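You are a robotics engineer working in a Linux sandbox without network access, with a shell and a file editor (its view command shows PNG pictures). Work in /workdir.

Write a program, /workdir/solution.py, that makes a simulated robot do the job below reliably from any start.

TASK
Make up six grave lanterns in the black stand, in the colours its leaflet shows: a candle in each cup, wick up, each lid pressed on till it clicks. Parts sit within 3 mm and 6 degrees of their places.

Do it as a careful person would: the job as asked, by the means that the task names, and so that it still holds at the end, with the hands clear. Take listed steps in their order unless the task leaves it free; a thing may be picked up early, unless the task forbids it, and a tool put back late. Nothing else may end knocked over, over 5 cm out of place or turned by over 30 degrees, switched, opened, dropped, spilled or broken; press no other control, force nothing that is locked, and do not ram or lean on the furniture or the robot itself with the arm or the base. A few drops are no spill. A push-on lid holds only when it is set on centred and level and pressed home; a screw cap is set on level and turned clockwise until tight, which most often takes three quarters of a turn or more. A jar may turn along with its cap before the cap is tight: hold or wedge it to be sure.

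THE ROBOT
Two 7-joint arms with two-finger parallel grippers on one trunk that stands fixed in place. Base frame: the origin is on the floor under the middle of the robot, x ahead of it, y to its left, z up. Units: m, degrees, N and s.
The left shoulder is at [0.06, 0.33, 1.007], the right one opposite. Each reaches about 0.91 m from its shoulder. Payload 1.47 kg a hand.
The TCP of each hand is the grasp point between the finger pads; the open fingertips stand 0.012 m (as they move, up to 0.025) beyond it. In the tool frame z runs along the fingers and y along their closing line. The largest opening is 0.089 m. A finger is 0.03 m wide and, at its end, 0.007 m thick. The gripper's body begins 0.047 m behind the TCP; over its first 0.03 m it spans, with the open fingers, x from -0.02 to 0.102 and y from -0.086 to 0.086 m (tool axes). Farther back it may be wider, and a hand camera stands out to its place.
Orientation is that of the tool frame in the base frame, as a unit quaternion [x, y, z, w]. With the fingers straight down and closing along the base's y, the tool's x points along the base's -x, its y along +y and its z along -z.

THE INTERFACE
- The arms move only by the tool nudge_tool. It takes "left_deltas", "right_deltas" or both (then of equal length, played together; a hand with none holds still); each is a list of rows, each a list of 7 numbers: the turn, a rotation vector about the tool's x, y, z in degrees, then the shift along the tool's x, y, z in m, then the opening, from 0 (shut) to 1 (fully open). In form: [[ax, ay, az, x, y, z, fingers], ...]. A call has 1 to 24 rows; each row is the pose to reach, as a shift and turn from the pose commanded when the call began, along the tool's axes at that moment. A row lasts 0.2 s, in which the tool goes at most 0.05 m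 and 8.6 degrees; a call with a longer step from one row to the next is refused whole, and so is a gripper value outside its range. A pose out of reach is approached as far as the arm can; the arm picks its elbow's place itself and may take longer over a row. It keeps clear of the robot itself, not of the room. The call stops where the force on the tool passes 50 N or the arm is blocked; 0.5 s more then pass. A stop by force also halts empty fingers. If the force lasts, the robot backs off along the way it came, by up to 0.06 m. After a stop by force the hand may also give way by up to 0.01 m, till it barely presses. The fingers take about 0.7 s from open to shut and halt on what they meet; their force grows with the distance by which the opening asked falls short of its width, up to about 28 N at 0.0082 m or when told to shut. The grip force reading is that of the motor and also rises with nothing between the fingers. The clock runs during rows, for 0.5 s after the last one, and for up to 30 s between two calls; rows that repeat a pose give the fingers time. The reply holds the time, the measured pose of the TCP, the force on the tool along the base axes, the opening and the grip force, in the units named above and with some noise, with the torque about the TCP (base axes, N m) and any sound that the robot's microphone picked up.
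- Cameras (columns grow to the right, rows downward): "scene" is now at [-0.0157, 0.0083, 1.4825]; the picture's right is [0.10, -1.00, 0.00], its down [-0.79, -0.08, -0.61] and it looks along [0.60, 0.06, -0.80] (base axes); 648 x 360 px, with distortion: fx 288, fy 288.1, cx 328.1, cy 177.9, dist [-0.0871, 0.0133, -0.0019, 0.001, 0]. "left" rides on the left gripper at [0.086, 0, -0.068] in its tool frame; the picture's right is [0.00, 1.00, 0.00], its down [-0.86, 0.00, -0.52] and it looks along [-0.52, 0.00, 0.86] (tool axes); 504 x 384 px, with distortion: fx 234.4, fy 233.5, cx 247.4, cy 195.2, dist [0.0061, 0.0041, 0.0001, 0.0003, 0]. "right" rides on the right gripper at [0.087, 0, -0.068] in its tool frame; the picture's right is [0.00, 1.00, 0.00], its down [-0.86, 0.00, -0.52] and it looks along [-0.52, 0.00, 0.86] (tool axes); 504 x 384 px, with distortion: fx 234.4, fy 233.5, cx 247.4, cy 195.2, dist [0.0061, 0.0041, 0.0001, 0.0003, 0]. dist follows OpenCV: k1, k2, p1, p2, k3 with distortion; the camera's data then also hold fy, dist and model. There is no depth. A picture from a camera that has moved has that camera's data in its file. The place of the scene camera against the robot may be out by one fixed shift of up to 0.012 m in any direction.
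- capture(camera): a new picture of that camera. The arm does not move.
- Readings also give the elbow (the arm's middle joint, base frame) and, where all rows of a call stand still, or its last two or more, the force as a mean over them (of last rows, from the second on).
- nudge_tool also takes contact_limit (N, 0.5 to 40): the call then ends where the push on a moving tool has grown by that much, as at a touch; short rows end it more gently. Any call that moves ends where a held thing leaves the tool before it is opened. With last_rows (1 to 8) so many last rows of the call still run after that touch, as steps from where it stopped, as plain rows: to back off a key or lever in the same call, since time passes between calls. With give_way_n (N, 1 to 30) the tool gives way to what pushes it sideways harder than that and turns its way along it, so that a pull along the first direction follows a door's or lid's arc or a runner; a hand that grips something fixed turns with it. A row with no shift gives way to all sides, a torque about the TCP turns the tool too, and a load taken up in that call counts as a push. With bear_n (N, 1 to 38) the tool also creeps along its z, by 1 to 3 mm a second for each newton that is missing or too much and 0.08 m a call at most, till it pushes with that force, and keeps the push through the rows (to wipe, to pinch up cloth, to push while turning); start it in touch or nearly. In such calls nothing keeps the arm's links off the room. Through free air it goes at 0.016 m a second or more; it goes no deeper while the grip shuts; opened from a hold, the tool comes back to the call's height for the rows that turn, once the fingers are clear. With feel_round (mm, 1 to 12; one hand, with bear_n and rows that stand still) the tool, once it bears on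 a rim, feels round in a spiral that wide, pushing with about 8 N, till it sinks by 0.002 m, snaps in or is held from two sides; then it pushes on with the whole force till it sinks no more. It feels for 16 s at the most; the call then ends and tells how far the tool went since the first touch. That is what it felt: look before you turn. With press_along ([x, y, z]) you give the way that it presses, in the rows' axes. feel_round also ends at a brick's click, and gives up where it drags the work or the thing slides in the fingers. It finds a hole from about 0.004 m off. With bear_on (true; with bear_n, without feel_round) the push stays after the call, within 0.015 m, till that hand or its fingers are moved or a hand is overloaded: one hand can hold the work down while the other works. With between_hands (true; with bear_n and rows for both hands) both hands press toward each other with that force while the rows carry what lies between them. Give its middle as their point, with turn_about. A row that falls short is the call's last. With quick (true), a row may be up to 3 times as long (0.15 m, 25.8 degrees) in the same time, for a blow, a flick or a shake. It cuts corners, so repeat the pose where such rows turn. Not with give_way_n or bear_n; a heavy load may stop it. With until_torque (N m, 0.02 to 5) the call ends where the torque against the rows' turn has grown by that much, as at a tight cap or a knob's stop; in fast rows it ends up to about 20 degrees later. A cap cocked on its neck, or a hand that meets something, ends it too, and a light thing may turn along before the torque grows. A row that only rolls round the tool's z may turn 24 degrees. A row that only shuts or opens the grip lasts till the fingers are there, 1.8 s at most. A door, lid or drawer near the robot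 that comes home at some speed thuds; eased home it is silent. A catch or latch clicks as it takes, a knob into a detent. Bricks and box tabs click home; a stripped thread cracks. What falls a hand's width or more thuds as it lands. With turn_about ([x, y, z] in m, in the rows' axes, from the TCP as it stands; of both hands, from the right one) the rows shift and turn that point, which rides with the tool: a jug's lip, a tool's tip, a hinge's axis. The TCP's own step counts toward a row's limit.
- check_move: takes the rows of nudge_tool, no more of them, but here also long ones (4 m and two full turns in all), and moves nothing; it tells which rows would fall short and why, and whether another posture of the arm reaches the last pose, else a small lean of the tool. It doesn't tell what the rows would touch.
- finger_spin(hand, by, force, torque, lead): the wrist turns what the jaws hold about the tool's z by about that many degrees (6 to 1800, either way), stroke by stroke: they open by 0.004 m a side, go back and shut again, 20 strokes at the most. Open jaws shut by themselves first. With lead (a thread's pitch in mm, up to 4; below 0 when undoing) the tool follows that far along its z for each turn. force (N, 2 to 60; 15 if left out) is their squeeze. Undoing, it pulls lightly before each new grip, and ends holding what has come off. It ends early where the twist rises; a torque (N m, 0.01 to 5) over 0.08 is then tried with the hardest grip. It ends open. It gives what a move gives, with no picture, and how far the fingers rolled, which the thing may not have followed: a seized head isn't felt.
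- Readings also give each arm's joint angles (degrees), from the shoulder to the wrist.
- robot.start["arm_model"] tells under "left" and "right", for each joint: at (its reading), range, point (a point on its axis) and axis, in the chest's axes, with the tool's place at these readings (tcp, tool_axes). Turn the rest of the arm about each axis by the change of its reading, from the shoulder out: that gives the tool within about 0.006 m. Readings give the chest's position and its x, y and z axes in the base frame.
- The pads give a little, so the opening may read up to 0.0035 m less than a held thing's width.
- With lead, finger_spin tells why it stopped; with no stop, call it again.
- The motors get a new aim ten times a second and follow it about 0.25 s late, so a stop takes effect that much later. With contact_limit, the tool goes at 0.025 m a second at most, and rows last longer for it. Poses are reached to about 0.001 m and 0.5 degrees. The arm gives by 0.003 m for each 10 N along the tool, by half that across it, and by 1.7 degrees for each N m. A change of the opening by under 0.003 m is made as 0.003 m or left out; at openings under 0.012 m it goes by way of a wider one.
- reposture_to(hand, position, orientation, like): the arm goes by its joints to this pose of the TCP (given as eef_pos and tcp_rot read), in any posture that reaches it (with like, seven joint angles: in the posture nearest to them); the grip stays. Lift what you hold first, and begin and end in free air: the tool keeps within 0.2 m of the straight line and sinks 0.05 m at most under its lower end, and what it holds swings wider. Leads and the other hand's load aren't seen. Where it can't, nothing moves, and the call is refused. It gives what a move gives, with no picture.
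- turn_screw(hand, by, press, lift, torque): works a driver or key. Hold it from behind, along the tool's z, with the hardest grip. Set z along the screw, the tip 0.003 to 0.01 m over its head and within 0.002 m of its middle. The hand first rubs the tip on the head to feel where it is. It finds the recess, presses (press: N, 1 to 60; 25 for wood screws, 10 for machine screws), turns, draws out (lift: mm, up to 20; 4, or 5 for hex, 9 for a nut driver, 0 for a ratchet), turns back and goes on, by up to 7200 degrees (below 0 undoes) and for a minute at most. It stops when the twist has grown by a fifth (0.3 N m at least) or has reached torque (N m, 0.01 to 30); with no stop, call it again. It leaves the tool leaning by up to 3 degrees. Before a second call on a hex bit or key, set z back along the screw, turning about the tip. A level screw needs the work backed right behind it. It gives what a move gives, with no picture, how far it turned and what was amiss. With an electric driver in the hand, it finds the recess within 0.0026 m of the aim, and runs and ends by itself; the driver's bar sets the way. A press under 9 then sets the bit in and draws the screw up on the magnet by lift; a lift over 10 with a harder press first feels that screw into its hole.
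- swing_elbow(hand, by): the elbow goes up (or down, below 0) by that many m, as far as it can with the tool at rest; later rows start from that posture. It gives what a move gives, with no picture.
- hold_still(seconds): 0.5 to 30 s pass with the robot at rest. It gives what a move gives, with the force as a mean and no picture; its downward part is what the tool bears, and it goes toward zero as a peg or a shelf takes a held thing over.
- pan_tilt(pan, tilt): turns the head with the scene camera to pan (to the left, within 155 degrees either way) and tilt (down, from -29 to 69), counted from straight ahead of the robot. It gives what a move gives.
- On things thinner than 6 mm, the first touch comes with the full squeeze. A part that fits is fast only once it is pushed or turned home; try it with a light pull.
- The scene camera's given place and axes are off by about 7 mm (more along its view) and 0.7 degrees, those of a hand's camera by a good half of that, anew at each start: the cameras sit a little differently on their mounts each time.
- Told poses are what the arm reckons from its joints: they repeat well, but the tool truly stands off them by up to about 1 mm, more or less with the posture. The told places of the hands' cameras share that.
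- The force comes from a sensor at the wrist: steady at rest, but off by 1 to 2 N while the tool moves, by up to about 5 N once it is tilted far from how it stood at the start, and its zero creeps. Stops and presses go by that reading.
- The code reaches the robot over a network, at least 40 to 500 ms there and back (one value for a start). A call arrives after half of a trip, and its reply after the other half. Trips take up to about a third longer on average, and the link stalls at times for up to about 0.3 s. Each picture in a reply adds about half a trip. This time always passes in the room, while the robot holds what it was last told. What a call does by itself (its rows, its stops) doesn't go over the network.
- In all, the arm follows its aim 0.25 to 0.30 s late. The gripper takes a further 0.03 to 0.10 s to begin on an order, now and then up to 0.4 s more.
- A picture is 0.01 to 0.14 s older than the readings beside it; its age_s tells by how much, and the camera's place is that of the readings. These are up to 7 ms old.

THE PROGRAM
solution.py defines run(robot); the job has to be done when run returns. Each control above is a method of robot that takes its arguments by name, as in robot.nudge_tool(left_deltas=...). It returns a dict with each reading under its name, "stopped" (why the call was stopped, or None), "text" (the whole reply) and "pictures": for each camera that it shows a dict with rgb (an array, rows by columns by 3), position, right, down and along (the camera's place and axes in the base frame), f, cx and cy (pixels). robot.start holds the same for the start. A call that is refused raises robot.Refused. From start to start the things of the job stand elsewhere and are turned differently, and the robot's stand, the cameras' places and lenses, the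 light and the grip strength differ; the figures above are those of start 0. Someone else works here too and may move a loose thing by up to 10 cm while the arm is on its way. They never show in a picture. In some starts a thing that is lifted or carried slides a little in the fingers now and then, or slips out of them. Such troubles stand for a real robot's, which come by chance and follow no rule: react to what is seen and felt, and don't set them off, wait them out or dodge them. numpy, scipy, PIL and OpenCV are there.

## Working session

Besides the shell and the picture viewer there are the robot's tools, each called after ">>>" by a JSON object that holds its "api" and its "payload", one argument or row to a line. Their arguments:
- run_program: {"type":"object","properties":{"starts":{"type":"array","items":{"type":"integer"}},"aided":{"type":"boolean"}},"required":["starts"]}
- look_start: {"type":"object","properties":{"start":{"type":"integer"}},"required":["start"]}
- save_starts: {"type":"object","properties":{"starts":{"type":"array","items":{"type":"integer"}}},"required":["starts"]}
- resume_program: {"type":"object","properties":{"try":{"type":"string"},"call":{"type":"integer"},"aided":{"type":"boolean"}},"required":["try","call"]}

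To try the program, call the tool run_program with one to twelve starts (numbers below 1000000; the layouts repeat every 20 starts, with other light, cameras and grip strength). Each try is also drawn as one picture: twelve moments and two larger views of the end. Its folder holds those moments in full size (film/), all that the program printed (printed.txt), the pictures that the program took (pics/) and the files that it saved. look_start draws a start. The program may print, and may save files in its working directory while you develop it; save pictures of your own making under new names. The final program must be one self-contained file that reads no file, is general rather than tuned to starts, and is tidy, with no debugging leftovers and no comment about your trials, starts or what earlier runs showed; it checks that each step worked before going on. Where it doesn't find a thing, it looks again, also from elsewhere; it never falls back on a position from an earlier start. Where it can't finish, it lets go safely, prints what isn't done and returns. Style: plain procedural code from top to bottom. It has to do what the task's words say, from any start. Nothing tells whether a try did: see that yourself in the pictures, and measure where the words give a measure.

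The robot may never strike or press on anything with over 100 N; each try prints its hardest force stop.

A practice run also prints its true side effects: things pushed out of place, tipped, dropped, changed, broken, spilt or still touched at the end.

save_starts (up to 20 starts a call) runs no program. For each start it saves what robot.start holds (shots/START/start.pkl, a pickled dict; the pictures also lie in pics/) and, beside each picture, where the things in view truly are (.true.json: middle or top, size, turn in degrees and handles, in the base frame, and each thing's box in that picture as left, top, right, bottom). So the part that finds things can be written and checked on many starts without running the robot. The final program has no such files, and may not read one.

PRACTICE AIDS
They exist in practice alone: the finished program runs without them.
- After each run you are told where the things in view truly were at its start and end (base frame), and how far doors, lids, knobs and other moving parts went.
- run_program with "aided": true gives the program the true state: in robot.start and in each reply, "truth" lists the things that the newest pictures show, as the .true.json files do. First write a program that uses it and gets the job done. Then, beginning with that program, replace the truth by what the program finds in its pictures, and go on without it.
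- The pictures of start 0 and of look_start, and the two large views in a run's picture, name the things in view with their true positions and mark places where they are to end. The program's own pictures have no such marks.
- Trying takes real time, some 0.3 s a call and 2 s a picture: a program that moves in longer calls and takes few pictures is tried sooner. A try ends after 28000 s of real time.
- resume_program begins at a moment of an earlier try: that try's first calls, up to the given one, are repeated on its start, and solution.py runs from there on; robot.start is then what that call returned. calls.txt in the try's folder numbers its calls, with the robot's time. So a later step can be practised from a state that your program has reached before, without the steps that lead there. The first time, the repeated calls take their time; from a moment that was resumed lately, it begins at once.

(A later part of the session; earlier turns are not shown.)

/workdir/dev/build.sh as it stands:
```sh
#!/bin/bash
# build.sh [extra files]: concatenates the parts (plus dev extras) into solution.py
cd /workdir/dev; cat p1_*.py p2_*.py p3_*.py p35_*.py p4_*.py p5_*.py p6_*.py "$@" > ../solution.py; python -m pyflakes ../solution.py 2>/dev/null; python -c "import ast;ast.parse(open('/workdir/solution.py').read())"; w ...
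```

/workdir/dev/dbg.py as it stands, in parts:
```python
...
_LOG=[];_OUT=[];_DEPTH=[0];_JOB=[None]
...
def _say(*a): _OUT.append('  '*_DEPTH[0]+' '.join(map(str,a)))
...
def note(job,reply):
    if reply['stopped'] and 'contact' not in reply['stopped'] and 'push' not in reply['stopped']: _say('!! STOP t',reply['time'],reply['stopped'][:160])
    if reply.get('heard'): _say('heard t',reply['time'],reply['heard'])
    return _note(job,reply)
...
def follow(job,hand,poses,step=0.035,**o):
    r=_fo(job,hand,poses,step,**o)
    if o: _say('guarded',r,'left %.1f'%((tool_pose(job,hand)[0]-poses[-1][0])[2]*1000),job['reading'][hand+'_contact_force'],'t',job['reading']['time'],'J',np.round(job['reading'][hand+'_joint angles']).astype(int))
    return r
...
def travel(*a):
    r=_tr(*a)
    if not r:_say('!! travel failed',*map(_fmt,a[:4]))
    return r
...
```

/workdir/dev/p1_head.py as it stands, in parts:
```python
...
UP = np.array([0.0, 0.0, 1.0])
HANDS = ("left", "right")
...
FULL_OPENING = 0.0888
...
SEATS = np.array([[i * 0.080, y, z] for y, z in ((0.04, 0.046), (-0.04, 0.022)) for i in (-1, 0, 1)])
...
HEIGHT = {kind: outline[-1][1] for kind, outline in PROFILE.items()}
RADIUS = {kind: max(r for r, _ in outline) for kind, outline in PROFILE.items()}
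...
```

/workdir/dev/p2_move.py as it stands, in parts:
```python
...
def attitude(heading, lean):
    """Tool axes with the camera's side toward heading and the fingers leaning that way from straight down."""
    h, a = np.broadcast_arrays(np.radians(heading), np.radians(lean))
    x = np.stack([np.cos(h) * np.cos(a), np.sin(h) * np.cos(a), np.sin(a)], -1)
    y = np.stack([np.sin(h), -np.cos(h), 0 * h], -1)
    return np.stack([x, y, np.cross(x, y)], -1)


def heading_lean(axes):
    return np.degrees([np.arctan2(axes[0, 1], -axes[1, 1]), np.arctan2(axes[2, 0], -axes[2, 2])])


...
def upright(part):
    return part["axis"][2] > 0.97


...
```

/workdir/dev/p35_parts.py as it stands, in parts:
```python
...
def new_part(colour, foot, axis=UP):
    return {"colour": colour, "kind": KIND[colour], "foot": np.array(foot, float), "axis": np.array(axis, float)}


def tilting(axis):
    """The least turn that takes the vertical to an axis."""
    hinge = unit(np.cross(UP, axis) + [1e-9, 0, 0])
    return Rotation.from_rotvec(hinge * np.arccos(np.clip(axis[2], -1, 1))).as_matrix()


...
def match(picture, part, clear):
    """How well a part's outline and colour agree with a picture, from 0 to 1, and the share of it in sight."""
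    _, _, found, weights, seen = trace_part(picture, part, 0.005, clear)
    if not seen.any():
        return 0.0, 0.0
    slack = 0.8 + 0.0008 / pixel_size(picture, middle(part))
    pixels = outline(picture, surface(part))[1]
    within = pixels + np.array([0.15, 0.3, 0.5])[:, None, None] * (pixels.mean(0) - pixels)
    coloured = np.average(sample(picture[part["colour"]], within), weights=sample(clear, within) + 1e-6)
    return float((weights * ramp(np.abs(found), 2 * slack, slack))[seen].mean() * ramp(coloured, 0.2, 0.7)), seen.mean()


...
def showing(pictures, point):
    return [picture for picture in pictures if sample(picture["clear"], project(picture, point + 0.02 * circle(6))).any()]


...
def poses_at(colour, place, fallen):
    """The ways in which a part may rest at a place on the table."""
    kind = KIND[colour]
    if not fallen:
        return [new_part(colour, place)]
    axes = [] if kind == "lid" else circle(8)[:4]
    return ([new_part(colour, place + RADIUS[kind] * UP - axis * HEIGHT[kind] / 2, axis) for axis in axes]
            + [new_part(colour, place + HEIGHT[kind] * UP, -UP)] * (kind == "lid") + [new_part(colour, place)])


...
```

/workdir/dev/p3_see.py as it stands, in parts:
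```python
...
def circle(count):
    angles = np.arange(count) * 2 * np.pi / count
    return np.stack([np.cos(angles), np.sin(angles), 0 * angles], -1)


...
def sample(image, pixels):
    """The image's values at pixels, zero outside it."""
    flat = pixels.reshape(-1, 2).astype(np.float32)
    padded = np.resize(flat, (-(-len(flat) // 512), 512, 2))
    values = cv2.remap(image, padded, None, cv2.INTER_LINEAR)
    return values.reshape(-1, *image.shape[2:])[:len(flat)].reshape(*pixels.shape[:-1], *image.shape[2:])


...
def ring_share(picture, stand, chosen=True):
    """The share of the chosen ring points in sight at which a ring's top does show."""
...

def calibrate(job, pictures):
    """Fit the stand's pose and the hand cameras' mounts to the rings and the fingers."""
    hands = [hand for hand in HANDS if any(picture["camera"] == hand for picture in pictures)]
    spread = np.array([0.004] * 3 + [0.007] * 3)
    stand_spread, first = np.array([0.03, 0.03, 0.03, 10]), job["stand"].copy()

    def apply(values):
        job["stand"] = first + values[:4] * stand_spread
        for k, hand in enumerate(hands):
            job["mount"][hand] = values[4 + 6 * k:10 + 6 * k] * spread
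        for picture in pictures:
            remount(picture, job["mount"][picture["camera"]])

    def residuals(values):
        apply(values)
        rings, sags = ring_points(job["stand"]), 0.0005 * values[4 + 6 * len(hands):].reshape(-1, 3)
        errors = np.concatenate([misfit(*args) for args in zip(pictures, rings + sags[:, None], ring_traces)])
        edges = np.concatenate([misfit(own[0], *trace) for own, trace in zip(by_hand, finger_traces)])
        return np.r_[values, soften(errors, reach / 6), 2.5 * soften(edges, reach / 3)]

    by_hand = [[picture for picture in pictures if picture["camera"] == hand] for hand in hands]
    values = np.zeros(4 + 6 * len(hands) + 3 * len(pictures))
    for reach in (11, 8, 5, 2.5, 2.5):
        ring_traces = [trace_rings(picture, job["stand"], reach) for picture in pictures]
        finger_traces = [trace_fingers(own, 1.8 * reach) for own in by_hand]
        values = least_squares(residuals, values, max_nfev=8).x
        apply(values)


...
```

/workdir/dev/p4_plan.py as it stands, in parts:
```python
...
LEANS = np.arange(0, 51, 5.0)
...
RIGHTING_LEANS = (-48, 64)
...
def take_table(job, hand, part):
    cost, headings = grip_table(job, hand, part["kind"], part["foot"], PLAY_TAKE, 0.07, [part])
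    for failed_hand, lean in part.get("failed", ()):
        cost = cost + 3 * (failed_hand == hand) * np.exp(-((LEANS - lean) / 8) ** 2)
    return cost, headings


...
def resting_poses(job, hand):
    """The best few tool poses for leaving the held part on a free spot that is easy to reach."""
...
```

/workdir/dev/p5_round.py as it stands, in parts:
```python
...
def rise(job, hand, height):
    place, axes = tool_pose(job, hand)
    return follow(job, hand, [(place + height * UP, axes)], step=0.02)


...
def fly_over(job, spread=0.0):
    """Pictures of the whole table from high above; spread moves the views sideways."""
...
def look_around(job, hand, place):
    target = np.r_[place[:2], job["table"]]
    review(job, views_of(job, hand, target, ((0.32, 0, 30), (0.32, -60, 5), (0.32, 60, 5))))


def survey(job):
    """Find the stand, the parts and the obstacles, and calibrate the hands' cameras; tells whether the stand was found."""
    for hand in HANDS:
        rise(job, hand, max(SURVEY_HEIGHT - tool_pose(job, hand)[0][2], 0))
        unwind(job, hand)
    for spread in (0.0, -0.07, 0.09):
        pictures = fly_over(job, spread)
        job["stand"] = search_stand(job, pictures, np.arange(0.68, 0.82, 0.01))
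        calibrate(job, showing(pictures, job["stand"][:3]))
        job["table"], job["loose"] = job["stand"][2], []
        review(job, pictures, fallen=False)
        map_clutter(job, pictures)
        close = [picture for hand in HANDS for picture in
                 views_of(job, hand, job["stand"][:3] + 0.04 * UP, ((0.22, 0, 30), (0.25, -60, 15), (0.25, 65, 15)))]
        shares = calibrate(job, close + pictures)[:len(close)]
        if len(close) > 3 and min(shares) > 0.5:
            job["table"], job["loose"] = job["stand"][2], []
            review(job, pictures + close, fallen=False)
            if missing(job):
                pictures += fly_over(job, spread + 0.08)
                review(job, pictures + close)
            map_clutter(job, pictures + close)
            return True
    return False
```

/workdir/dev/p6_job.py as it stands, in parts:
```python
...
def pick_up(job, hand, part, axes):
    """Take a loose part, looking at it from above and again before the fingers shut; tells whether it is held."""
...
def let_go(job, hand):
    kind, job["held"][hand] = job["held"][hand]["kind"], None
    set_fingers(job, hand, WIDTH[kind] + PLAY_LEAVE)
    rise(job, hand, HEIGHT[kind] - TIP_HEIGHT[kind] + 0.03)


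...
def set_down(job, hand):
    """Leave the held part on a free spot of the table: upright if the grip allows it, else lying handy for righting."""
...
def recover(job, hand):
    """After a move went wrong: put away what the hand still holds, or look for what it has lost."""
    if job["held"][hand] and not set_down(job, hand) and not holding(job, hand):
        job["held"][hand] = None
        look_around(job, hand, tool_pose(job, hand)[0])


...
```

>>> {"api": "run_program", "payload": {
  "starts": [21,24]
}}

```text
start 21: the program ran to its end; ended at 93 s after 52 calls; force stops 0; side effects: none; picture: runs/010_start21/film.png
truly, at the start (base frame, m): lantern stand middle [0.628, 0.06, 0.778], turned -91.0 degrees; red lantern cup middle [0.5, 0.464, 0.784], turned -5.0 degrees; wax candle middle [0.781, 0.395, 0.785], turned -91.0 degrees; blue lantern cup middle [0.544, 0.249, 0.784], turned 11.0 degrees; wax candle middle [0.795, 0.335, 0.785], turned 103.0 degrees; red lantern cup middle [0.484, 0.16, 0.784], turned 74.0 degrees; wax candle middle [0.7, -0.133, 0.785], turned -120.0 degrees; yellow lantern cup middle [0.706, 0.333, 0.784], turned 1.0 degrees; wax candle middle [0.768, -0.217, 0.785], turned 133.0 degrees; red lantern cup middle [0.64, 0.256, 0.784], turned -108.0 degrees; wax candle middle [0.472, 0.082, 0.785], turned 72.0 degrees; yellow lantern cup middle [0.542, 0.352, 0.784], turned -115.0 degrees; wax candle middle [0.482, 0.004, 0.785], turned 111.0 degrees; lantern lid middle [0.439, -0.075, 0.763], turned 43.0 degrees; lantern lid middle [0.461, -0.184, 0.763], turned -98.0 degrees; lantern lid middle [0.53, -0.116, 0.763], turned -98.0 degrees
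truly, at the end (base frame, m): lantern stand middle [0.628, 0.06, 0.778], turned -91.0 degrees; red lantern cup middle [0.5, 0.464, 0.784], turned -5.0 degrees; wax candle middle [0.781, 0.395, 0.785], turned -91.0 degrees; blue lantern cup middle [0.544, 0.249, 0.784], turned 11.0 degrees; wax candle middle [0.795, 0.335, 0.785], turned 103.0 degrees; red lantern cup middle [0.484, 0.16, 0.784], turned 74.0 degrees; wax candle middle [0.7, -0.133, 0.785], turned -120.0 degrees; yellow lantern cup middle [0.706, 0.333, 0.784], turned 1.0 degrees; wax candle middle [0.768, -0.217, 0.785], turned 133.0 degrees; red lantern cup middle [0.64, 0.256, 0.784], turned -108.0 degrees; wax candle middle [0.472, 0.082, 0.785], turned 72.0 degrees; yellow lantern cup middle [0.542, 0.352, 0.784], turned -115.0 degrees; wax candle middle [0.482, 0.004, 0.785], turned 111.0 degrees; lantern lid middle [0.439, -0.075, 0.763], turned 43.0 degrees; lantern lid middle [0.461, -0.184, 0.763], turned -98.0 degrees; lantern lid middle [0.53, -0.116, 0.763], turned -98.0 degrees
!! Traceback (most recent call last):
  File "solution.py", line 1389, in run
    try: (globals().get('_test') or _run)(robot)
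         ~~~~~~~~~~~~~~~~~~~~~~~~~~~~~~~~^^^^^^^
  File "solution.py", line 1299, in run
    if survey(job):
       ~~~~~~^^^^^
  File "solution.py", line 994, in survey
    shares = calibrate(job, close + pictures)[:len(close)]
             ~~~~~~~~~~~~~~~~~~~~~~~~~~~~~~~~^^^^^^^^^^^^^
TypeError: 'NoneType' object is not subscriptable

cpu 13 pics 18

start 24: the program ran to its end; ended at 94 s after 52 calls; force stops 0; side effects: none; picture: runs/010_start24/film.png
truly, at the start (base frame, m): lantern stand middle [0.608, 0.042, 0.773], turned -93.0 degrees; red lantern cup middle [0.489, 0.428, 0.779], turned -26.0 degrees; wax candle middle [0.578, 0.407, 0.78], turned -54.0 degrees; blue lantern cup middle [0.703, 0.313, 0.779], turned 130.0 degrees; wax candle middle [0.782, 0.333, 0.78], turned -21.0 degrees; red lantern cup middle [0.493, 0.271, 0.779], turned 6.0 degrees; wax candle middle [0.768, -0.281, 0.78], turned 83.0 degrees; yellow lantern cup middle [0.475, 0.058, 0.779], turned -101.0 degrees; wax candle middle [0.693, -0.266, 0.78], turned 4.0 degrees; red lantern cup middle [0.661, 0.217, 0.779], turned -166.0 degrees; wax candle middle [0.567, 0.229, 0.78], turned -124.0 degrees; yellow lantern cup middle [0.482, 0.179, 0.779], turned -149.0 degrees; wax candle middle [0.448, -0.016, 0.78], turned -157.0 degrees; lantern lid middle [0.43, -0.145, 0.758], turned 160.0 degrees; lantern lid middle [0.499, -0.234, 0.758], turned -69.0 degrees; lantern lid middle [0.544, -0.15, 0.758], turned -140.0 degrees
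truly, at the end (base frame, m): lantern stand middle [0.608, 0.042, 0.773], turned -93.0 degrees; red lantern cup middle [0.489, 0.428, 0.779], turned -26.0 degrees; wax candle middle [0.578, 0.407, 0.78], turned -54.0 degrees; blue lantern cup middle [0.703, 0.313, 0.779], turned 130.0 degrees; wax candle middle [0.782, 0.333, 0.78], turned -21.0 degrees; red lantern cup middle [0.493, 0.271, 0.779], turned 6.0 degrees; wax candle middle [0.768, -0.281, 0.78], turned 83.0 degrees; yellow lantern cup middle [0.475, 0.058, 0.779], turned -101.0 degrees; wax candle middle [0.693, -0.266, 0.78], turned 4.0 degrees; red lantern cup middle [0.661, 0.217, 0.779], turned -166.0 degrees; wax candle middle [0.567, 0.229, 0.78], turned -124.0 degrees; yellow lantern cup middle [0.482, 0.179, 0.779], turned -149.0 degrees; wax candle middle [0.448, -0.016, 0.78], turned -157.0 degrees; lantern lid middle [0.43, -0.145, 0.758], turned 160.0 degrees; lantern lid middle [0.499, -0.234, 0.758], turned -69.0 degrees; lantern lid middle [0.544, -0.15, 0.758], turned -140.0 degrees
!! Traceback (most recent call last):
  File "solution.py", line 1389, in run
    try: (globals().get('_test') or _run)(robot)
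         ~~~~~~~~~~~~~~~~~~~~~~~~~~~~~~~~^^^^^^^
  File "solution.py", line 1299, in run
    if survey(job):
       ~~~~~~^^^^^
  File "solution.py", line 994, in survey
    shares = calibrate(job, close + pictures)[:len(close)]
             ~~~~~~~~~~~~~~~~~~~~~~~~~~~~~~~~^^^^^^^^^^^^^
TypeError: 'NoneType' object is not subscriptable

cpu 13 pics 18
```

```bash
cd /workdir/dev; python - <<'E'
s=open('p5_round.py').read()
s=s.replace('''        shares = calibrate(job, close + pictures)[:len(close)]
        if len(close) > 3 and min(shares) > 0.5:''','''        calibrate(job, close + pictures)
        if len(close) > 3 and min(ring_share(picture, job["stand"]) for picture in close) > 0.6:''').replace('calibrate(job, showing(pictures, job["stand"][:3]))','calibrate(job, pictures)')
open('p5_round.py','w').write(s)
E
./build.sh dbg.py; cat ../runs/010_start2*/trace.txt
```

```text
1394 ../solution.py
fly_over  0.000 -> pics[0, 1, 2, 3, 4, 5, 6, 7, 8, 9, 10, 11]
calibrate -> None | (627.7,59.6,749.8 -91.3)[[4.4, 1.5, 0.1, -1.3, -3.4, -1.0], [-0.4, 1.0, -5.9, -0.9, 9.8, -4.4]][1.0, 1.0, 1.0, 0.96, 1.0, 0.96]
review  pics[0, 1, 2, 3, 4, 5, 6, 7, 8, 9, 10, 11] -> None | missing [] min 0.90 []
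calibrate -> None | (628.1,59.2,749.8 -91.4)[[4.1, 1.2, 0.1, -1.6, -4.5, -1.4], [-0.3, 0.6, -5.9, -1.3, 9.0, -3.9]][1.0, 1.0, 1.0, 1.0, 1.0, 1.0]
!! Traceback (most recent call last):
  File "solution.py", line 1389, in run
    try: (globals().get('_test') or _run)(robot)
         ~~~~~~~~~~~~~~~~~~~~~~~~~~~~~~~~^^^^^^^
  File "solution.py", line 1299, in run
    if survey(job):
       ~~~~~~^^^^^
  File "solution.py", line 994, in survey
    shares = calibrate(job, close + pictures)[:len(close)]
             ~~~~~~~~~~~~~~~~~~~~~~~~~~~~~~~~^^^^^^^^^^^^^
TypeError: 'NoneType' object is not subscriptable
fly_over  0.000 -> pics[0, 1, 2, 3, 4, 5, 6, 7, 8, 9, 10, 11]
calibrate -> None | (608.0,42.1,743.4 -92.8)[[-5.7, 8.8, -9.0, -1.6, -0.5, -1.6], [-4.9, -3.3, 5.8, 3.5, -2.5, -3.9]][1.0, 0.99, 0.97, 0.99, 0.96, 1.0]
review  pics[0, 1, 2, 3, 4, 5, 6, 7, 8, 9, 10, 11] -> None | missing [] min 0.90 []
calibrate -> None | (608.0,42.1,743.8 -92.8)[[-6.0, 8.6, -9.2, -1.4, -1.1, -2.4], [-5.0, -3.6, 5.7, 3.7, -2.1, -3.2]][1.0, 1.0, 1.0, 1.0, 1.0, 1.0]
!! Traceback (most recent call last):
  File "solution.py", line 1389, in run
    try: (globals().get('_test') or _run)(robot)
         ~~~~~~~~~~~~~~~~~~~~~~~~~~~~~~~~^^^^^^^
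  File "solution.py", line 1299, in run
    if survey(job):
       ~~~~~~^^^^^
  File "solution.py", line 994, in survey
    shares = calibrate(job, close + pictures)[:len(close)]
             ~~~~~~~~~~~~~~~~~~~~~~~~~~~~~~~~^^^^^^^^^^^^^
TypeError: 'NoneType' object is not subscriptable
```

>>> {"api": "run_program", "payload": {
  "starts": [21]
}}

```text
start 21: the program ran to its end; ended at 820 s after 541 calls; force stops 0; side effects: none; picture: runs/011_start21/film.png
truly, at the start (base frame, m): lantern stand middle [0.628, 0.06, 0.778], turned -91.0 degrees; red lantern cup middle [0.5, 0.464, 0.784], turned -5.0 degrees; wax candle middle [0.781, 0.395, 0.785], turned -91.0 degrees; blue lantern cup middle [0.544, 0.249, 0.784], turned 11.0 degrees; wax candle middle [0.795, 0.335, 0.785], turned 103.0 degrees; red lantern cup middle [0.484, 0.16, 0.784], turned 74.0 degrees; wax candle middle [0.7, -0.133, 0.785], turned -120.0 degrees; yellow lantern cup middle [0.706, 0.333, 0.784], turned 1.0 degrees; wax candle middle [0.768, -0.217, 0.785], turned 133.0 degrees; red lantern cup middle [0.64, 0.256, 0.784], turned -108.0 degrees; wax candle middle [0.472, 0.082, 0.785], turned 72.0 degrees; yellow lantern cup middle [0.542, 0.352, 0.784], turned -115.0 degrees; wax candle middle [0.482, 0.004, 0.785], turned 111.0 degrees; lantern lid middle [0.439, -0.075, 0.763], turned 43.0 degrees; lantern lid middle [0.461, -0.184, 0.763], turned -98.0 degrees; lantern lid middle [0.53, -0.116, 0.763], turned -98.0 degrees
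truly, at the end (base frame, m): lantern stand middle [0.628, 0.06, 0.778], turned -91.0 degrees; red lantern cup middle [0.588, 0.061, 0.806], turned -18.0 degrees; blue lantern cup middle [0.669, 0.059, 0.83], turned -51.0 degrees; red lantern cup middle [0.667, -0.022, 0.83], turned 71.0 degrees; yellow lantern cup middle [0.59, 0.14, 0.806], turned -9.0 degrees; red lantern cup middle [0.67, 0.139, 0.83], turned -167.0 degrees; yellow lantern cup middle [0.586, -0.019, 0.806], turned -142.0 degrees; lantern lid middle [0.67, 0.139, 0.872], turned 22.0 degrees; lantern lid middle [0.59, 0.14, 0.848], turned -86.0 degrees; lantern lid middle [0.669, 0.059, 0.872], turned -109.0 degrees; lantern lid middle [0.588, 0.061, 0.848], turned -81.0 degrees; lantern lid middle [0.586, -0.019, 0.848], turned -17.0 degrees; lantern lid middle [0.667, -0.022, 0.872], turned 57.0 degrees; pressing block middle [0.512, 0.565, 0.78], turned -94.0 degrees; press spindle middle [0.599, 0.518, 0.798], turned -94.0 degrees; pressing plate middle [0.533, 0.668, 0.771], turned -94.0 degrees
All six lanterns are made up, and each lid clicked.
m
!! STOP t 582.2 stopped in row 9 (right hand): the force on the tool changed by as much as was asked; the comm
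!! STOP t 593.8 stopped in row 8 (right hand): the force on the tool changed by as much as was asked; the comm
!! STOP t 627.6 stopped in row 10 (right hand): the force on the tool changed by as much as was asked; the com
!! STOP t 639.9 stopped in row 9 (right hand): the force on the tool changed by as much as was asked; the comm
!! STOP t 684.0 stopped in row 9 (left hand): the force on the tool changed by as much as was asked; the comma
!! STOP t 695.5 stopped in row 7 (left hand): the force on the tool changed by as much as was asked; the comma
!! STOP t 743.2 stopped in row 8 (left hand): the force on the tool changed by as much as was asked; the comma
!! STOP t 782.3 stopped in row 9 (left hand): the force on the tool changed by as much as was asked; the comma
!! STOP t 793.7 stopped in row 7 (left hand): the force on the tool changed by as much as was asked; the comma
cpu 34 pics 93
```

```bash
cd /workdir/dev; sed -i "s/'contact' not in reply\['stopped'\] and 'push' not in reply\['stopped'\]/'as much as was asked' not in reply['stopped']/" dbg.py; grep -v STOP ../runs/011_start21/trace.txt | cut -c1-150 | sed -n '5,30p;75,90p;140,260p'
```

```text
review  pics[0, 1, 2, 3, 4, 5, 6, 7, 8, 9, 10, 11, 12, 13, 14, 15, 16, 17] -> None | missing [] min 0.89 []
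choose_move  0 [0 1 2] -> right seat2 cost0.1 red@(484.2,159.2,749.4) s0.89
pick_up  right red@(484.2,159.2,749.4) s0.89 h59/l5 -> True | 
  sight -> red@(483.8,159.0,749.3) s0.89 | (-0.4,-0.2,-0.1) m0.89/1.00 pic18
  guarded True left -0.1 [0.1, -0.1, 0.0] t 116.1 J [-105  -48  145   86   34   52  -29]
  sight -> red@(483.3,158.2,748.8) s0.89 | (-0.5,-0.7,-0.5) m0.75/0.94 pic19
put_in  right 2 h57/l5 -> True | 
  locate_seat  pics[20] 2 -> (665.7,-22.2,795.8) | (-0.5,-0.5,0.0) q0.93
  lower_in  right (665.7,-22.2,795.8) h57/l5 -> True | 
    guarded False left 3.4 [0.0, 0.1, 0.3] t 128.0 J [-130  -52  142   71   36   64  -48]
  seated  pics[21] red@(665.7,-22.2,795.8) -> True | 
choose_move  0 [0 1] -> left seat1 cost0.2 blue@(544.2,249.1,749.2) s0.98
pick_up  left blue@(544.2,249.1,749.2) s0.98 h1/l5 -> True | 
  sight -> blue@(544.6,249.4,749.1) s0.98 | (0.4,0.3,-0.1) m0.87/1.00 pic22
  guarded True left 0.2 [0.5, 0.0, 0.2] t 151.3 J [-56  42  69 124 -57  48  49]
  sight -> blue@(543.4,249.6,749.0) s0.98 | (-1.3,0.2,-0.1) m0.77/0.93 pic23
put_in  left 1 h-64/l5 -> True | 
  locate_seat  pics[24] 1 -> (668.2,58.6,795.8) | (0.2,0.2,0.0) q1.00
  lower_in  left (668.2,58.6,795.8) h-64/l5 -> True | 
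    guarded False left 3.4 [0.5, -0.2, 0.9] t 168.7 J [-15  65  68  73 -57  73 -15]
  seated  pics[25] blue@(668.2,58.6,795.8) -> True | 
choose_move  0 [0] -> left seat0 cost0.2 red@(640.7,256.5,748.6) s0.94
pick_up  left red@(640.7,256.5,748.6) s0.94 h3/l5 -> True | 
  sight -> red@(640.3,256.0,748.6) s0.94 | (-0.4,-0.5,0.0) m0.87/1.00 pic26
  guarded True left 0.4 [0.3, -0.1, 0.3] t 184.2 J [-41  51  60 102 -55  56  43]
  sight -> red@(639.6,256.1,748.9) s0.94 | (-0.7,0.1,0.3) m0.77/0.93 pic27
  seated  pics[45] white@(590.4,140.1,775.8) -> True | 
choose_move  1 [0 1 2 4 5] -> left seat4 cost0.0 white@(473.0,82.1,749.6) s0.97
pick_up  left white@(473.0,82.1,749.6) s0.97 h-31/l0 -> True | 
  sight -> white@(473.1,82.4,749.5) s0.97 | (0.1,0.2,-0.1) m0.98/1.00 pic46
  guarded True left -0.6 [0.8, 0.3, 0.0] t 338.7 J [-34  37  70 122 -45  52  32]
  sight -> white@(472.4,82.7,749.3) s0.97 | (-0.6,0.4,-0.3) m0.91/1.00 pic47
put_in  left 4 h-27/l0 -> True | 
  locate_seat  pics[48] 4 -> (588.6,60.1,771.8) | (0.6,-0.1,0.0) q1.00
  lower_in  left (588.6,60.1,771.8) h-27/l0 -> True | 
    guarded True left 0.9 [0.7, 0.2, -0.5] t 354.7 J [-18  47  62  91 -45  69  26]
  seated  pics[49] white@(588.6,60.1,775.8) -> True | 
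choose_move  1 [0 1 2 5] -> left seat2 cost0.5 white@(794.8,334.3,749.8) s0.95
pick_up  left white@(794.8,334.3,749.8) s0.95 h-20/l15 -> True | 
  sight -> white@(795.2,334.7,749.7) s0.95 | (0.4,0.3,-0.0) m0.96/1.00 pic50
  guarded True left 0.8 [0.6, 0.3, 0.1] t 369.9 J [-30  66  54  64 -50  58  -1]
  sight -> white@(795.4,334.5,749.5) s0.95 | (0.2,-0.2,-0.2) m0.96/1.00 pic51
  heard t 548.6 snap
choose_move  2 [0 1 2 3 5] -> right seat5 cost0.3 gold@(622.7,-151.3,748.9) s0.97
pick_up  right gold@(622.7,-151.3,748.9) s0.97 h-32/l0 -> True | 
  sight -> gold@(623.0,-150.7,748.9) s0.97 | (0.3,0.7,0.0) m0.98/1.00 pic70
  guarded True left 0.6 [0.6, -0.2, 0.0] t 564.1 J [-23  52  52  95 -47  58  78]
  sight -> gold@(622.4,-150.2,749.1) s0.97 | (-0.6,0.5,0.2) m0.93/1.00 pic71
put_in  right 5 h41/l0 -> True | 
  locate_seat  pics[72] 5 -> (585.7,-19.2,771.8) | (-0.4,0.5,0.0) q0.47
  lower_in  right (585.7,-19.2,771.8) h41/l0 -> True | 
    guarded False left 3.7 [0.2, 0.2, 0.8] t 582.2 J [-14  56  67  86 -52  74  18]
  seated  pics[73] gold@(585.7,-19.2,834.8) -> True | 
press_lid  5 -> None
  guarded False left 4.8 [0.6, 0.2, 0.0] t 593.8 J [-14  53  68  84 -50  76  17]
  bear 15
  bear 25
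  heard t 598.3 snap
choose_move  2 [0 1 2 3] -> right seat2 cost0.2 gold@(640.2,-226.2,749.2) s0.94
pick_up  right gold@(640.2,-226.2,749.2) s0.94 h10/l5 -> True | 
  sight -> gold@(639.9,-225.3,749.2) s0.94 | (-0.3,0.9,-0.0) m0.95/1.00 pic74
  guarded True left 0.6 [0.9, -0.1, 0.1] t 612.3 J [-37  54  58 101 -57  54  34]
  sight -> gold@(639.5,-225.6,749.3) s0.94 | (-0.4,-0.3,0.1) m0.98/1.00 pic75
put_in  right 2 h57/l5 -> True | 
  locate_seat  pics[76] 2 -> (665.9,-22.1,795.8) | (-0.2,-0.5,0.0) q0.45
  lower_in  right (665.9,-22.1,795.8) h57/l5 -> True | 
    guarded False left 3.7 [0.5, 0.2, 1.0] t 627.6 J [ -8  62  66  66 -54  77  -8]
  seated  pics[77] gold@(665.9,-22.1,858.8) -> True | 
press_lid  2 -> None
  guarded False left 4.8 [1.2, -0.1, 0.5] t 639.9 J [  1  62  62  52 -51  88 -12]
  bear 15
  heard t 642.1 snap
choose_move  2 [0 1 3] -> left seat3 cost0.0 gold@(461.4,-184.2,749.5) s1.00
pick_up  left gold@(461.4,-184.2,749.5) s1.00 h-52/l0 -> True | 
  sight -> gold@(462.1,-184.2,749.5) s1.00 | (0.7,0.0,0.0) m0.99/1.00 pic78
  guarded True left -0.4 [0.4, 0.3, -0.1] t 667.8 J [ 20  61  50  75 -48  65  23]
  sight -> gold@(461.8,-184.0,749.4) s1.00 | (-0.3,0.2,-0.1) m0.96/1.00 pic79
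put_in  left 3 h-40/l0 -> True | 
  locate_seat  pics[80] 3 -> (590.1,140.0,771.8) | (0.2,-0.2,0.0) q0.52
  lower_in  left (590.1,140.0,771.8) h-40/l0 -> True | 
    guarded False left 4.0 [0.4, 0.6, 0.6] t 684.0 J [-28  39  58 101 -38  61   4]
  seated  pics[81] gold@(590.1,140.0,834.8) -> True | 
press_lid  3 -> None
  guarded False left 5.4 [0.3, 0.2, 0.4] t 695.5 J [-29  37  60 100 -35  64   2]
  bear 15
  bear 25
  heard t 700.0 snap
choose_move  2 [0 1] -> left seat0 cost0.3 gold@(438.9,-75.1,749.2) s0.93
pick_up  left gold@(438.9,-75.1,749.2) s0.93 h-47/l0 -> True | 
  sight -> gold@(439.6,-74.8,749.3) s0.93 | (0.7,0.4,0.1) m0.96/1.00 pic82
  guarded True left -0.5 [0.5, 0.5, -0.1] t 714.2 J [  2  46  52 105 -46  52  29]
  sight -> gold@(438.9,-74.3,749.3) s0.93 | (-0.7,0.4,0.0) m0.92/1.00 pic83
put_in  left 0 h-67/l0 -> True | 
  locate_seat  pics[84] 0 -> (670.6,137.8,795.8) | (0.6,-0.5,0.0) q0.51
  lower_in  left (670.6,137.8,795.8) h-67/l0 -> True | 
    guarded True left 3.5 [-0.4, 1.0, 4.4] t 730.2 J [-17  52  56  75 -42  74 -29]
  seated  pics[85] gold@(670.6,137.8,858.8) -> True | 
press_lid  0 -> None
  guarded False left 5.2 [0.5, 0.5, 0.7] t 743.2 J [-16  49  55  73 -40  77 -30]
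  bear 15
  bear 25
  heard t 747.7 snap
choose_move  2 [1] -> left seat1 cost0.4 gold@(530.3,-116.3,748.9) s0.89
pick_up  left gold@(530.3,-116.3,748.9) s0.89 h-54/l0 -> True | 
  sight -> gold@(530.7,-115.6,748.9) s0.89 | (0.4,0.6,0.0) m0.97/1.00 pic86
  guarded True left 0.7 [0.4, 0.5, -0.2] t 762.5 J [ 13  59  47  77 -45  63  13]
  sight -> gold@(530.9,-115.4,749.0) s0.89 | (0.2,0.2,0.1) m0.98/1.00 pic87
put_in  left 1 h-64/l0 -> True | 
  locate_seat  pics[88] 1 -> (668.3,58.9,795.8) | (0.3,0.6,0.0) q0.42
  lower_in  left (668.3,58.9,795.8) h-64/l-0 -> True | 
    guarded False left 3.0 [0.2, 0.4, 1.0] t 782.3 J [ -4  56  51  64 -41  78 -22]
  seated  pics[89] gold@(668.3,58.9,858.8) -> True | 
press_lid  1 -> None
  guarded False left 5.3 [0.5, 0.6, 0.8] t 793.7 J [ -2  54  51  61 -39  80 -23]
  bear 15
  bear 25
  heard t 798.2 snap
inspect_stand  -> None
  locate_seat  pics[90, 91, 92] 0 -> (670.2,138.4,795.8) | (0.2,0.0,0.0) q0.94
  locate_seat  pics[90, 91, 92] 1 -> (668.1,58.7,795.8) | (0.0,0.3,0.0) q1.00
  locate_seat  pics[90, 91, 92] 2 -> (666.6,-22.3,795.8) | (0.4,-0.6,0.0) q1.00
  locate_seat  pics[90, 91, 92] 3 -> (590.7,139.4,771.8) | (0.8,-0.8,0.0) q0.70
  locate_seat  pics[90, 91, 92] 4 -> (588.7,60.8,771.8) | (0.7,0.5,0.0) q1.00
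  locate_seat  pics[90, 91, 92] 5 -> (586.9,-18.8,771.8) | (0.7,1.0,0.0) q0.75
  seated  pics[90, 91, 92] gold@(670.5,138.4,858.8) -> True | 
  seated  pics[90, 91, 92] gold@(668.5,58.4,858.8) -> True | 
  seated  pics[90, 91, 92] gold@(666.6,-21.5,858.8) -> True | 
  seated  pics[90, 91, 92] gold@(590.5,140.4,834.8) -> True | 
  seated  pics[90, 91, 92] gold@(588.6,60.4,834.8) -> True | 
  seated  pics[90, 91, 92] gold@(586.6,-19.6,834.8) -> True | 
```

View /workdir/runs/011_start21/film.png

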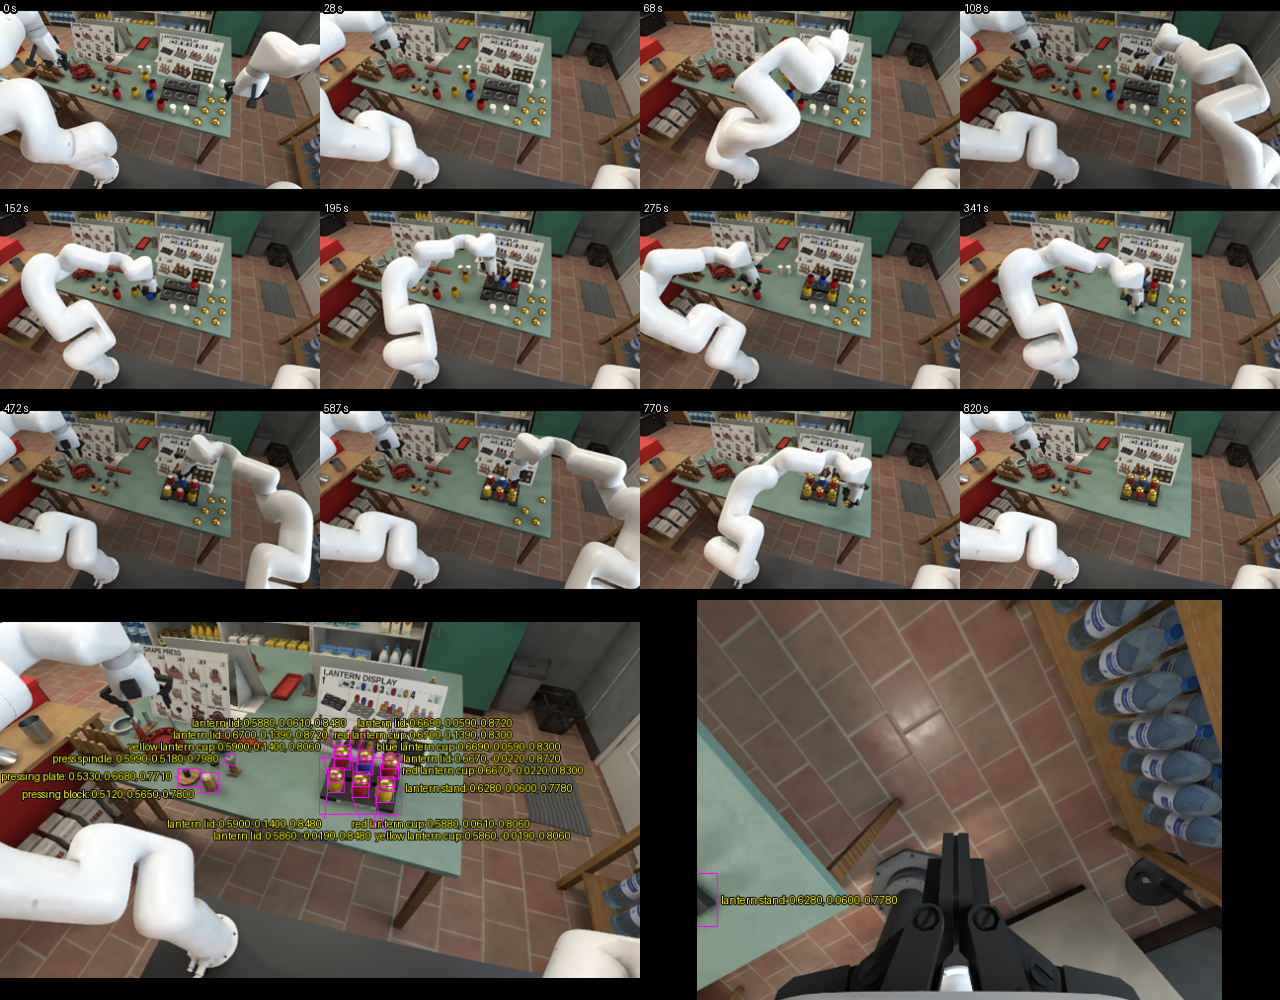

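```bash
cd /workdir/dev
python - <<'E'
s=open('p35_parts.py').read()
s=s.replace('''    coloured = np.average(sample(picture[part["colour"]], within), weights=sample(clear, within) + 1e-6)
''','''    own = sample(picture[part["colour"]], within) + 0.7 * (part["kind"] == "cup") * sample(picture["white"], within)
    coloured = np.average(own, weights=sample(clear, within) + 1e-6)
''')
s=s.replace('''    axes = [] if kind == "lid" else circle(8)[:4]
    return ([new_part(colour, place + RADIUS[kind] * UP - axis * HEIGHT[kind] / 2, axis) for axis in axes]
            + [new_part(colour, place + HEIGHT[kind] * UP, -UP)] * (kind == "lid") + [new_part(colour, place)])
''','''    if kind == "lid":
        return [new_part(colour, place), flipped(new_part(colour, place))]
    return [new_part(colour, place)] + [new_part(colour, place + RADIUS[kind] * UP - axis * HEIGHT[kind] / 2, axis)
                                        for axis in circle(8)]
''')
s=s.replace('''def tilting(''','''def flipped(part):
    return dict(part, foot=part["foot"] + HEIGHT[part["kind"]] * part["axis"], axis=-part["axis"])


def tilting(''')
open('p35_parts.py','w').write(s)
E
cat > x1.py <<'E'
def _lay(job,colour,hand):
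    parts=[p for p in job['loose'] if p['colour']==colour and upright(p) and not p.get('handy')]
    T=[take_table(job,hand,p) for p in parts];k=9
    i=int(np.argmin([t[0][k] for t in T]));part=parts[i];_say('cost',T[i][0][k])
    if not pick_up(job,hand,part,attitude(T[i][1][k],LEANS[k])): return
    pl,ax=resting_poses(job,hand)[1];h,l=heading_lean(ax)
    if travel(job,hand,pl+.06*UP,ax,[(pl,ax)]):
        follow(job,hand,[(pl+(.025 if colour=='gold' else .012)*UP,ax)],step=.004,contact_limit=4);let_go(job,hand);rise(job,hand,.05)
        n=len(_LOG);look_around(job,hand,pl)
        _say('TRUTH',[(t['name'],t['centre'],t['tilt'],t['yaw']) for t in _LOG[-1]['truth'] if t['tilt']>5])
    else: set_down(job,hand)
def _newjob(robot):
    return {"robot": robot, "reading": robot.start, "heard": "", "out": set(), "doubt": False, "tint": {},
           "opening": dict.fromkeys(HANDS, FULL_OPENING), "held": dict.fromkeys(HANDS),
           "mount": dict.fromkeys(HANDS, np.zeros(6)), "loose": [], "stacks": [[] for _ in SEATS],
           "clicked": [False for _ in SEATS]}
def _test(robot):
    job=_newjob(robot);survey(job)
    for c,h in(('gold','right'),('white','right'),('red','left'),('white','left'),('yellow','left'),('gold','right')): _lay(job,c,h)
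    fly_over(job)
E
./build.sh dbg.py x1.py
```

```text
1420 ../solution.py
```

>>> {"api": "run_program", "payload": {
  "starts": [21,24],
  "aided": true
}}

```text
start 21: the program ran to its end; ended at 438 s after 263 calls; force stops 0; side effects: none; picture: runs/012_start21/film.png
truly, at the start (base frame, m): lantern stand middle [0.628, 0.06, 0.778], turned -91.0 degrees; red lantern cup middle [0.5, 0.464, 0.784], turned -5.0 degrees; wax candle middle [0.781, 0.395, 0.785], turned -91.0 degrees; blue lantern cup middle [0.544, 0.249, 0.784], turned 11.0 degrees; wax candle middle [0.795, 0.335, 0.785], turned 103.0 degrees; red lantern cup middle [0.484, 0.16, 0.784], turned 74.0 degrees; wax candle middle [0.7, -0.133, 0.785], turned -120.0 degrees; yellow lantern cup middle [0.706, 0.333, 0.784], turned 1.0 degrees; wax candle middle [0.768, -0.217, 0.785], turned 133.0 degrees; red lantern cup middle [0.64, 0.256, 0.784], turned -108.0 degrees; wax candle middle [0.472, 0.082, 0.785], turned 72.0 degrees; yellow lantern cup middle [0.542, 0.352, 0.784], turned -115.0 degrees; wax candle middle [0.482, 0.004, 0.785], turned 111.0 degrees; lantern lid middle [0.439, -0.075, 0.763], turned 43.0 degrees; lantern lid middle [0.461, -0.184, 0.763], turned -98.0 degrees; lantern lid middle [0.53, -0.116, 0.763], turned -98.0 degrees
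truly, at the end (base frame, m): lantern stand middle [0.628, 0.06, 0.778], turned -91.0 degrees; red lantern cup middle [0.658, 0.446, 0.784], turned 77.0 degrees; wax candle middle [0.781, 0.395, 0.785], turned -91.0 degrees; blue lantern cup middle [0.544, 0.249, 0.784], turned 11.0 degrees; wax candle middle [0.795, 0.335, 0.785], turned 103.0 degrees; red lantern cup middle [0.484, 0.16, 0.784], turned 74.0 degrees; wax candle middle [0.848, -0.223, 0.785], turned -129.0 degrees; yellow lantern cup middle [0.706, 0.333, 0.784], turned 1.0 degrees; wax candle middle [0.768, -0.217, 0.785], turned 133.0 degrees; red lantern cup middle [0.64, 0.256, 0.784], turned -108.0 degrees; wax candle middle [0.472, 0.082, 0.785], turned 72.0 degrees; yellow lantern cup middle [0.582, 0.349, 0.784], turned -118.0 degrees; wax candle middle [0.49, -0.009, 0.785], turned 108.0 degrees; lantern lid middle [0.492, 0.327, 0.763], turned 76.0 degrees; lantern lid middle [0.461, -0.184, 0.763], turned -98.0 degrees; lantern lid middle [0.53, -0.116, 0.763], turned -98.0 degrees

cpu 37 pics 60

start 24: the program ran to its end; ended at 395 s after 243 calls; force stops 0; side effects: none; picture: runs/012_start24/film.png
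truly, at the start (base frame, m): lantern stand middle [0.608, 0.042, 0.773], turned -93.0 degrees; red lantern cup middle [0.489, 0.428, 0.779], turned -26.0 degrees; wax candle middle [0.578, 0.407, 0.78], turned -54.0 degrees; blue lantern cup middle [0.703, 0.313, 0.779], turned 130.0 degrees; wax candle middle [0.782, 0.333, 0.78], turned -21.0 degrees; red lantern cup middle [0.493, 0.271, 0.779], turned 6.0 degrees; wax candle middle [0.768, -0.281, 0.78], turned 83.0 degrees; yellow lantern cup middle [0.475, 0.058, 0.779], turned -101.0 degrees; wax candle middle [0.693, -0.266, 0.78], turned 4.0 degrees; red lantern cup middle [0.661, 0.217, 0.779], turned -166.0 degrees; wax candle middle [0.567, 0.229, 0.78], turned -124.0 degrees; yellow lantern cup middle [0.482, 0.179, 0.779], turned -149.0 degrees; wax candle middle [0.448, -0.016, 0.78], turned -157.0 degrees; lantern lid middle [0.43, -0.145, 0.758], turned 160.0 degrees; lantern lid middle [0.499, -0.234, 0.758], turned -69.0 degrees; lantern lid middle [0.544, -0.15, 0.758], turned -140.0 degrees
truly, at the end (base frame, m): lantern stand middle [0.608, 0.042, 0.773], turned -93.0 degrees; red lantern cup middle [0.489, 0.428, 0.779], turned -26.0 degrees; wax candle middle [0.578, 0.407, 0.78], turned -54.0 degrees; blue lantern cup middle [0.703, 0.313, 0.779], turned 130.0 degrees; wax candle middle [0.782, 0.333, 0.78], turned -21.0 degrees; red lantern cup middle [0.489, 0.26, 0.779], turned 1.0 degrees; wax candle middle [0.768, -0.281, 0.78], turned 83.0 degrees; yellow lantern cup middle [0.465, -0.032, 0.779], turned -105.0 degrees; wax candle middle [0.561, 0.327, 0.78], turned 58.0 degrees; red lantern cup middle [0.661, 0.217, 0.779], turned -166.0 degrees; wax candle middle [0.567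, 0.229, 0.78], turned -124.0 degrees; yellow lantern cup middle [0.482, 0.179, 0.779], turned -149.0 degrees; wax candle middle [0.416, 0.029, 0.762], turned -144.0 degrees; lantern lid middle [0.43, -0.145, 0.758], turned 160.0 degrees; lantern lid middle [0.487, -0.248, 0.758], turned -75.0 degrees; lantern lid middle [0.544, -0.15, 0.758], turned -140.0 degrees
pick_up  left white@(448.2,-15.5,743.8) s0.96 h8/l45 -> False | !!
!! STOP t 259.3 stopped in row 5 (left hand): the held thing left the tool; the commanded pose is now the meas
cpu 34 pics 57
```

```bash
cd /workdir/dev; python - <<'E'
s=open('x1.py').read()
s=s.replace("LEANS[k])): return","LEANS[k])): return recover(job,hand)")
s=s.replace('''    pl,ax=resting_poses(job,hand)[1];h,l=heading_lean(ax)
''','''    global RIGHTING_LEANS
    old=RIGHTING_LEANS;RIGHTING_LEANS=(0,1);pl,ax=resting_poses(job,hand)[1];RIGHTING_LEANS=old;h,l=heading_lean(ax)
    if colour=='gold': ax=attitude(h,l-10)
''')
open('x1.py','w').write(s)
E
./build.sh dbg.py x1.py
```

```text
1422 ../solution.py
```

>>> {"api": "run_program", "payload": {
  "starts": [21,24],
  "aided": true
}}

```text
start 21: the program ran to its end; ended at 461 s after 260 calls; force stops 0; side effects: none; picture: runs/013_start21/film.png
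truly, at the start (base frame, m): lantern stand middle [0.628, 0.06, 0.778], turned -91.0 degrees; red lantern cup middle [0.5, 0.464, 0.784], turned -5.0 degrees; wax candle middle [0.781, 0.395, 0.785], turned -91.0 degrees; blue lantern cup middle [0.544, 0.249, 0.784], turned 11.0 degrees; wax candle middle [0.795, 0.335, 0.785], turned 103.0 degrees; red lantern cup middle [0.484, 0.16, 0.784], turned 74.0 degrees; wax candle middle [0.7, -0.133, 0.785], turned -120.0 degrees; yellow lantern cup middle [0.706, 0.333, 0.784], turned 1.0 degrees; wax candle middle [0.768, -0.217, 0.785], turned 133.0 degrees; red lantern cup middle [0.64, 0.256, 0.784], turned -108.0 degrees; wax candle middle [0.472, 0.082, 0.785], turned 72.0 degrees; yellow lantern cup middle [0.542, 0.352, 0.784], turned -115.0 degrees; wax candle middle [0.482, 0.004, 0.785], turned 111.0 degrees; lantern lid middle [0.439, -0.075, 0.763], turned 43.0 degrees; lantern lid middle [0.461, -0.184, 0.763], turned -98.0 degrees; lantern lid middle [0.53, -0.116, 0.763], turned -98.0 degrees
truly, at the end (base frame, m): lantern stand middle [0.628, 0.06, 0.778], turned -91.0 degrees; red lantern cup middle [0.542, 0.416, 0.776], turned 63.0 degrees; wax candle middle [0.781, 0.395, 0.785], turned -91.0 degrees; blue lantern cup middle [0.544, 0.249, 0.784], turned 11.0 degrees; wax candle middle [0.795, 0.335, 0.785], turned 103.0 degrees; red lantern cup middle [0.484, 0.16, 0.784], turned 74.0 degrees; wax candle middle [0.854, -0.223, 0.767], turned 149.0 degrees; yellow lantern cup middle [0.74, 0.426, 0.776], turned -173.0 degrees; wax candle middle [0.768, -0.217, 0.785], turned 133.0 degrees; red lantern cup middle [0.64, 0.256, 0.784], turned -108.0 degrees; wax candle middle [0.472, 0.082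, 0.785], turned 72.0 degrees; yellow lantern cup middle [0.542, 0.352, 0.784], turned -115.0 degrees; wax candle middle [0.634, 0.358, 0.767], turned 161.0 degrees; lantern lid middle [0.49, -0.032, 0.763], turned 88.0 degrees; lantern lid middle [0.461, -0.184, 0.763], turned -98.0 degrees; lantern lid middle [0.53, -0.116, 0.763], turned -98.0 degrees

cpu 35 pics 60

start 24: the program ran to its end; ended at 400 s after 236 calls; force stops 0; side effects: none; picture: runs/013_start24/film.png
truly, at the start (base frame, m): lantern stand middle [0.608, 0.042, 0.773], turned -93.0 degrees; red lantern cup middle [0.489, 0.428, 0.779], turned -26.0 degrees; wax candle middle [0.578, 0.407, 0.78], turned -54.0 degrees; blue lantern cup middle [0.703, 0.313, 0.779], turned 130.0 degrees; wax candle middle [0.782, 0.333, 0.78], turned -21.0 degrees; red lantern cup middle [0.493, 0.271, 0.779], turned 6.0 degrees; wax candle middle [0.768, -0.281, 0.78], turned 83.0 degrees; yellow lantern cup middle [0.475, 0.058, 0.779], turned -101.0 degrees; wax candle middle [0.693, -0.266, 0.78], turned 4.0 degrees; red lantern cup middle [0.661, 0.217, 0.779], turned -166.0 degrees; wax candle middle [0.567, 0.229, 0.78], turned -124.0 degrees; yellow lantern cup middle [0.482, 0.179, 0.779], turned -149.0 degrees; wax candle middle [0.448, -0.016, 0.78], turned -157.0 degrees; lantern lid middle [0.43, -0.145, 0.758], turned 160.0 degrees; lantern lid middle [0.499, -0.234, 0.758], turned -69.0 degrees; lantern lid middle [0.544, -0.15, 0.758], turned -140.0 degrees
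truly, at the end (base frame, m): lantern stand middle [0.608, 0.042, 0.773], turned -93.0 degrees; red lantern cup middle [0.489, 0.428, 0.779], turned -26.0 degrees; wax candle middle [0.578, 0.407, 0.78], turned -54.0 degrees; blue lantern cup middle [0.703, 0.313, 0.779], turned 130.0 degrees; wax candle middle [0.782, 0.333, 0.78], turned -21.0 degrees; red lantern cup middle [0.487, 0.301, 0.77], turned 71.0 degrees; wax candle middle [0.768, -0.281, 0.78], turned 83.0 degrees; yellow lantern cup middle [0.605, 0.331, 0.77], turned -179.0 degrees; wax candle middle [0.869, -0.277, 0.762], turned -36.0 degrees; red lantern cup middle [0.661, 0.217, 0.779], turned -166.0 degrees; wax candle middle [0.567, 0.229, 0.78], turned -124.0 degrees; yellow lantern cup middle [0.482, 0.179, 0.779], turned -149.0 degrees; wax candle middle [0.416, 0.031, 0.762], turned -146.0 degrees; lantern lid middle [0.43, -0.145, 0.758], turned 160.0 degrees; lantern lid middle [0.535, -0.217, 0.758], turned 170.0 degrees; lantern lid middle [0.544, -0.149, 0.758], turned -140.0 degrees
pick_up  left white@(448.3,-15.5,744.1) s0.95 h8/l45 -> False | !!
!! STOP t 266.8 stopped in row 5 (left hand): the held thing left the tool; the commanded pose is now the meas
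set_down  left -> False | !!
!! STOP t 362.2 stopped in row 8 (right hand): the held thing left the tool; the commanded pose is now the mea
!! travel failed  right (526.1,-245.2,840.3) h10/l-55
set_down  right -> False | !!
cpu 31 pics 57
```

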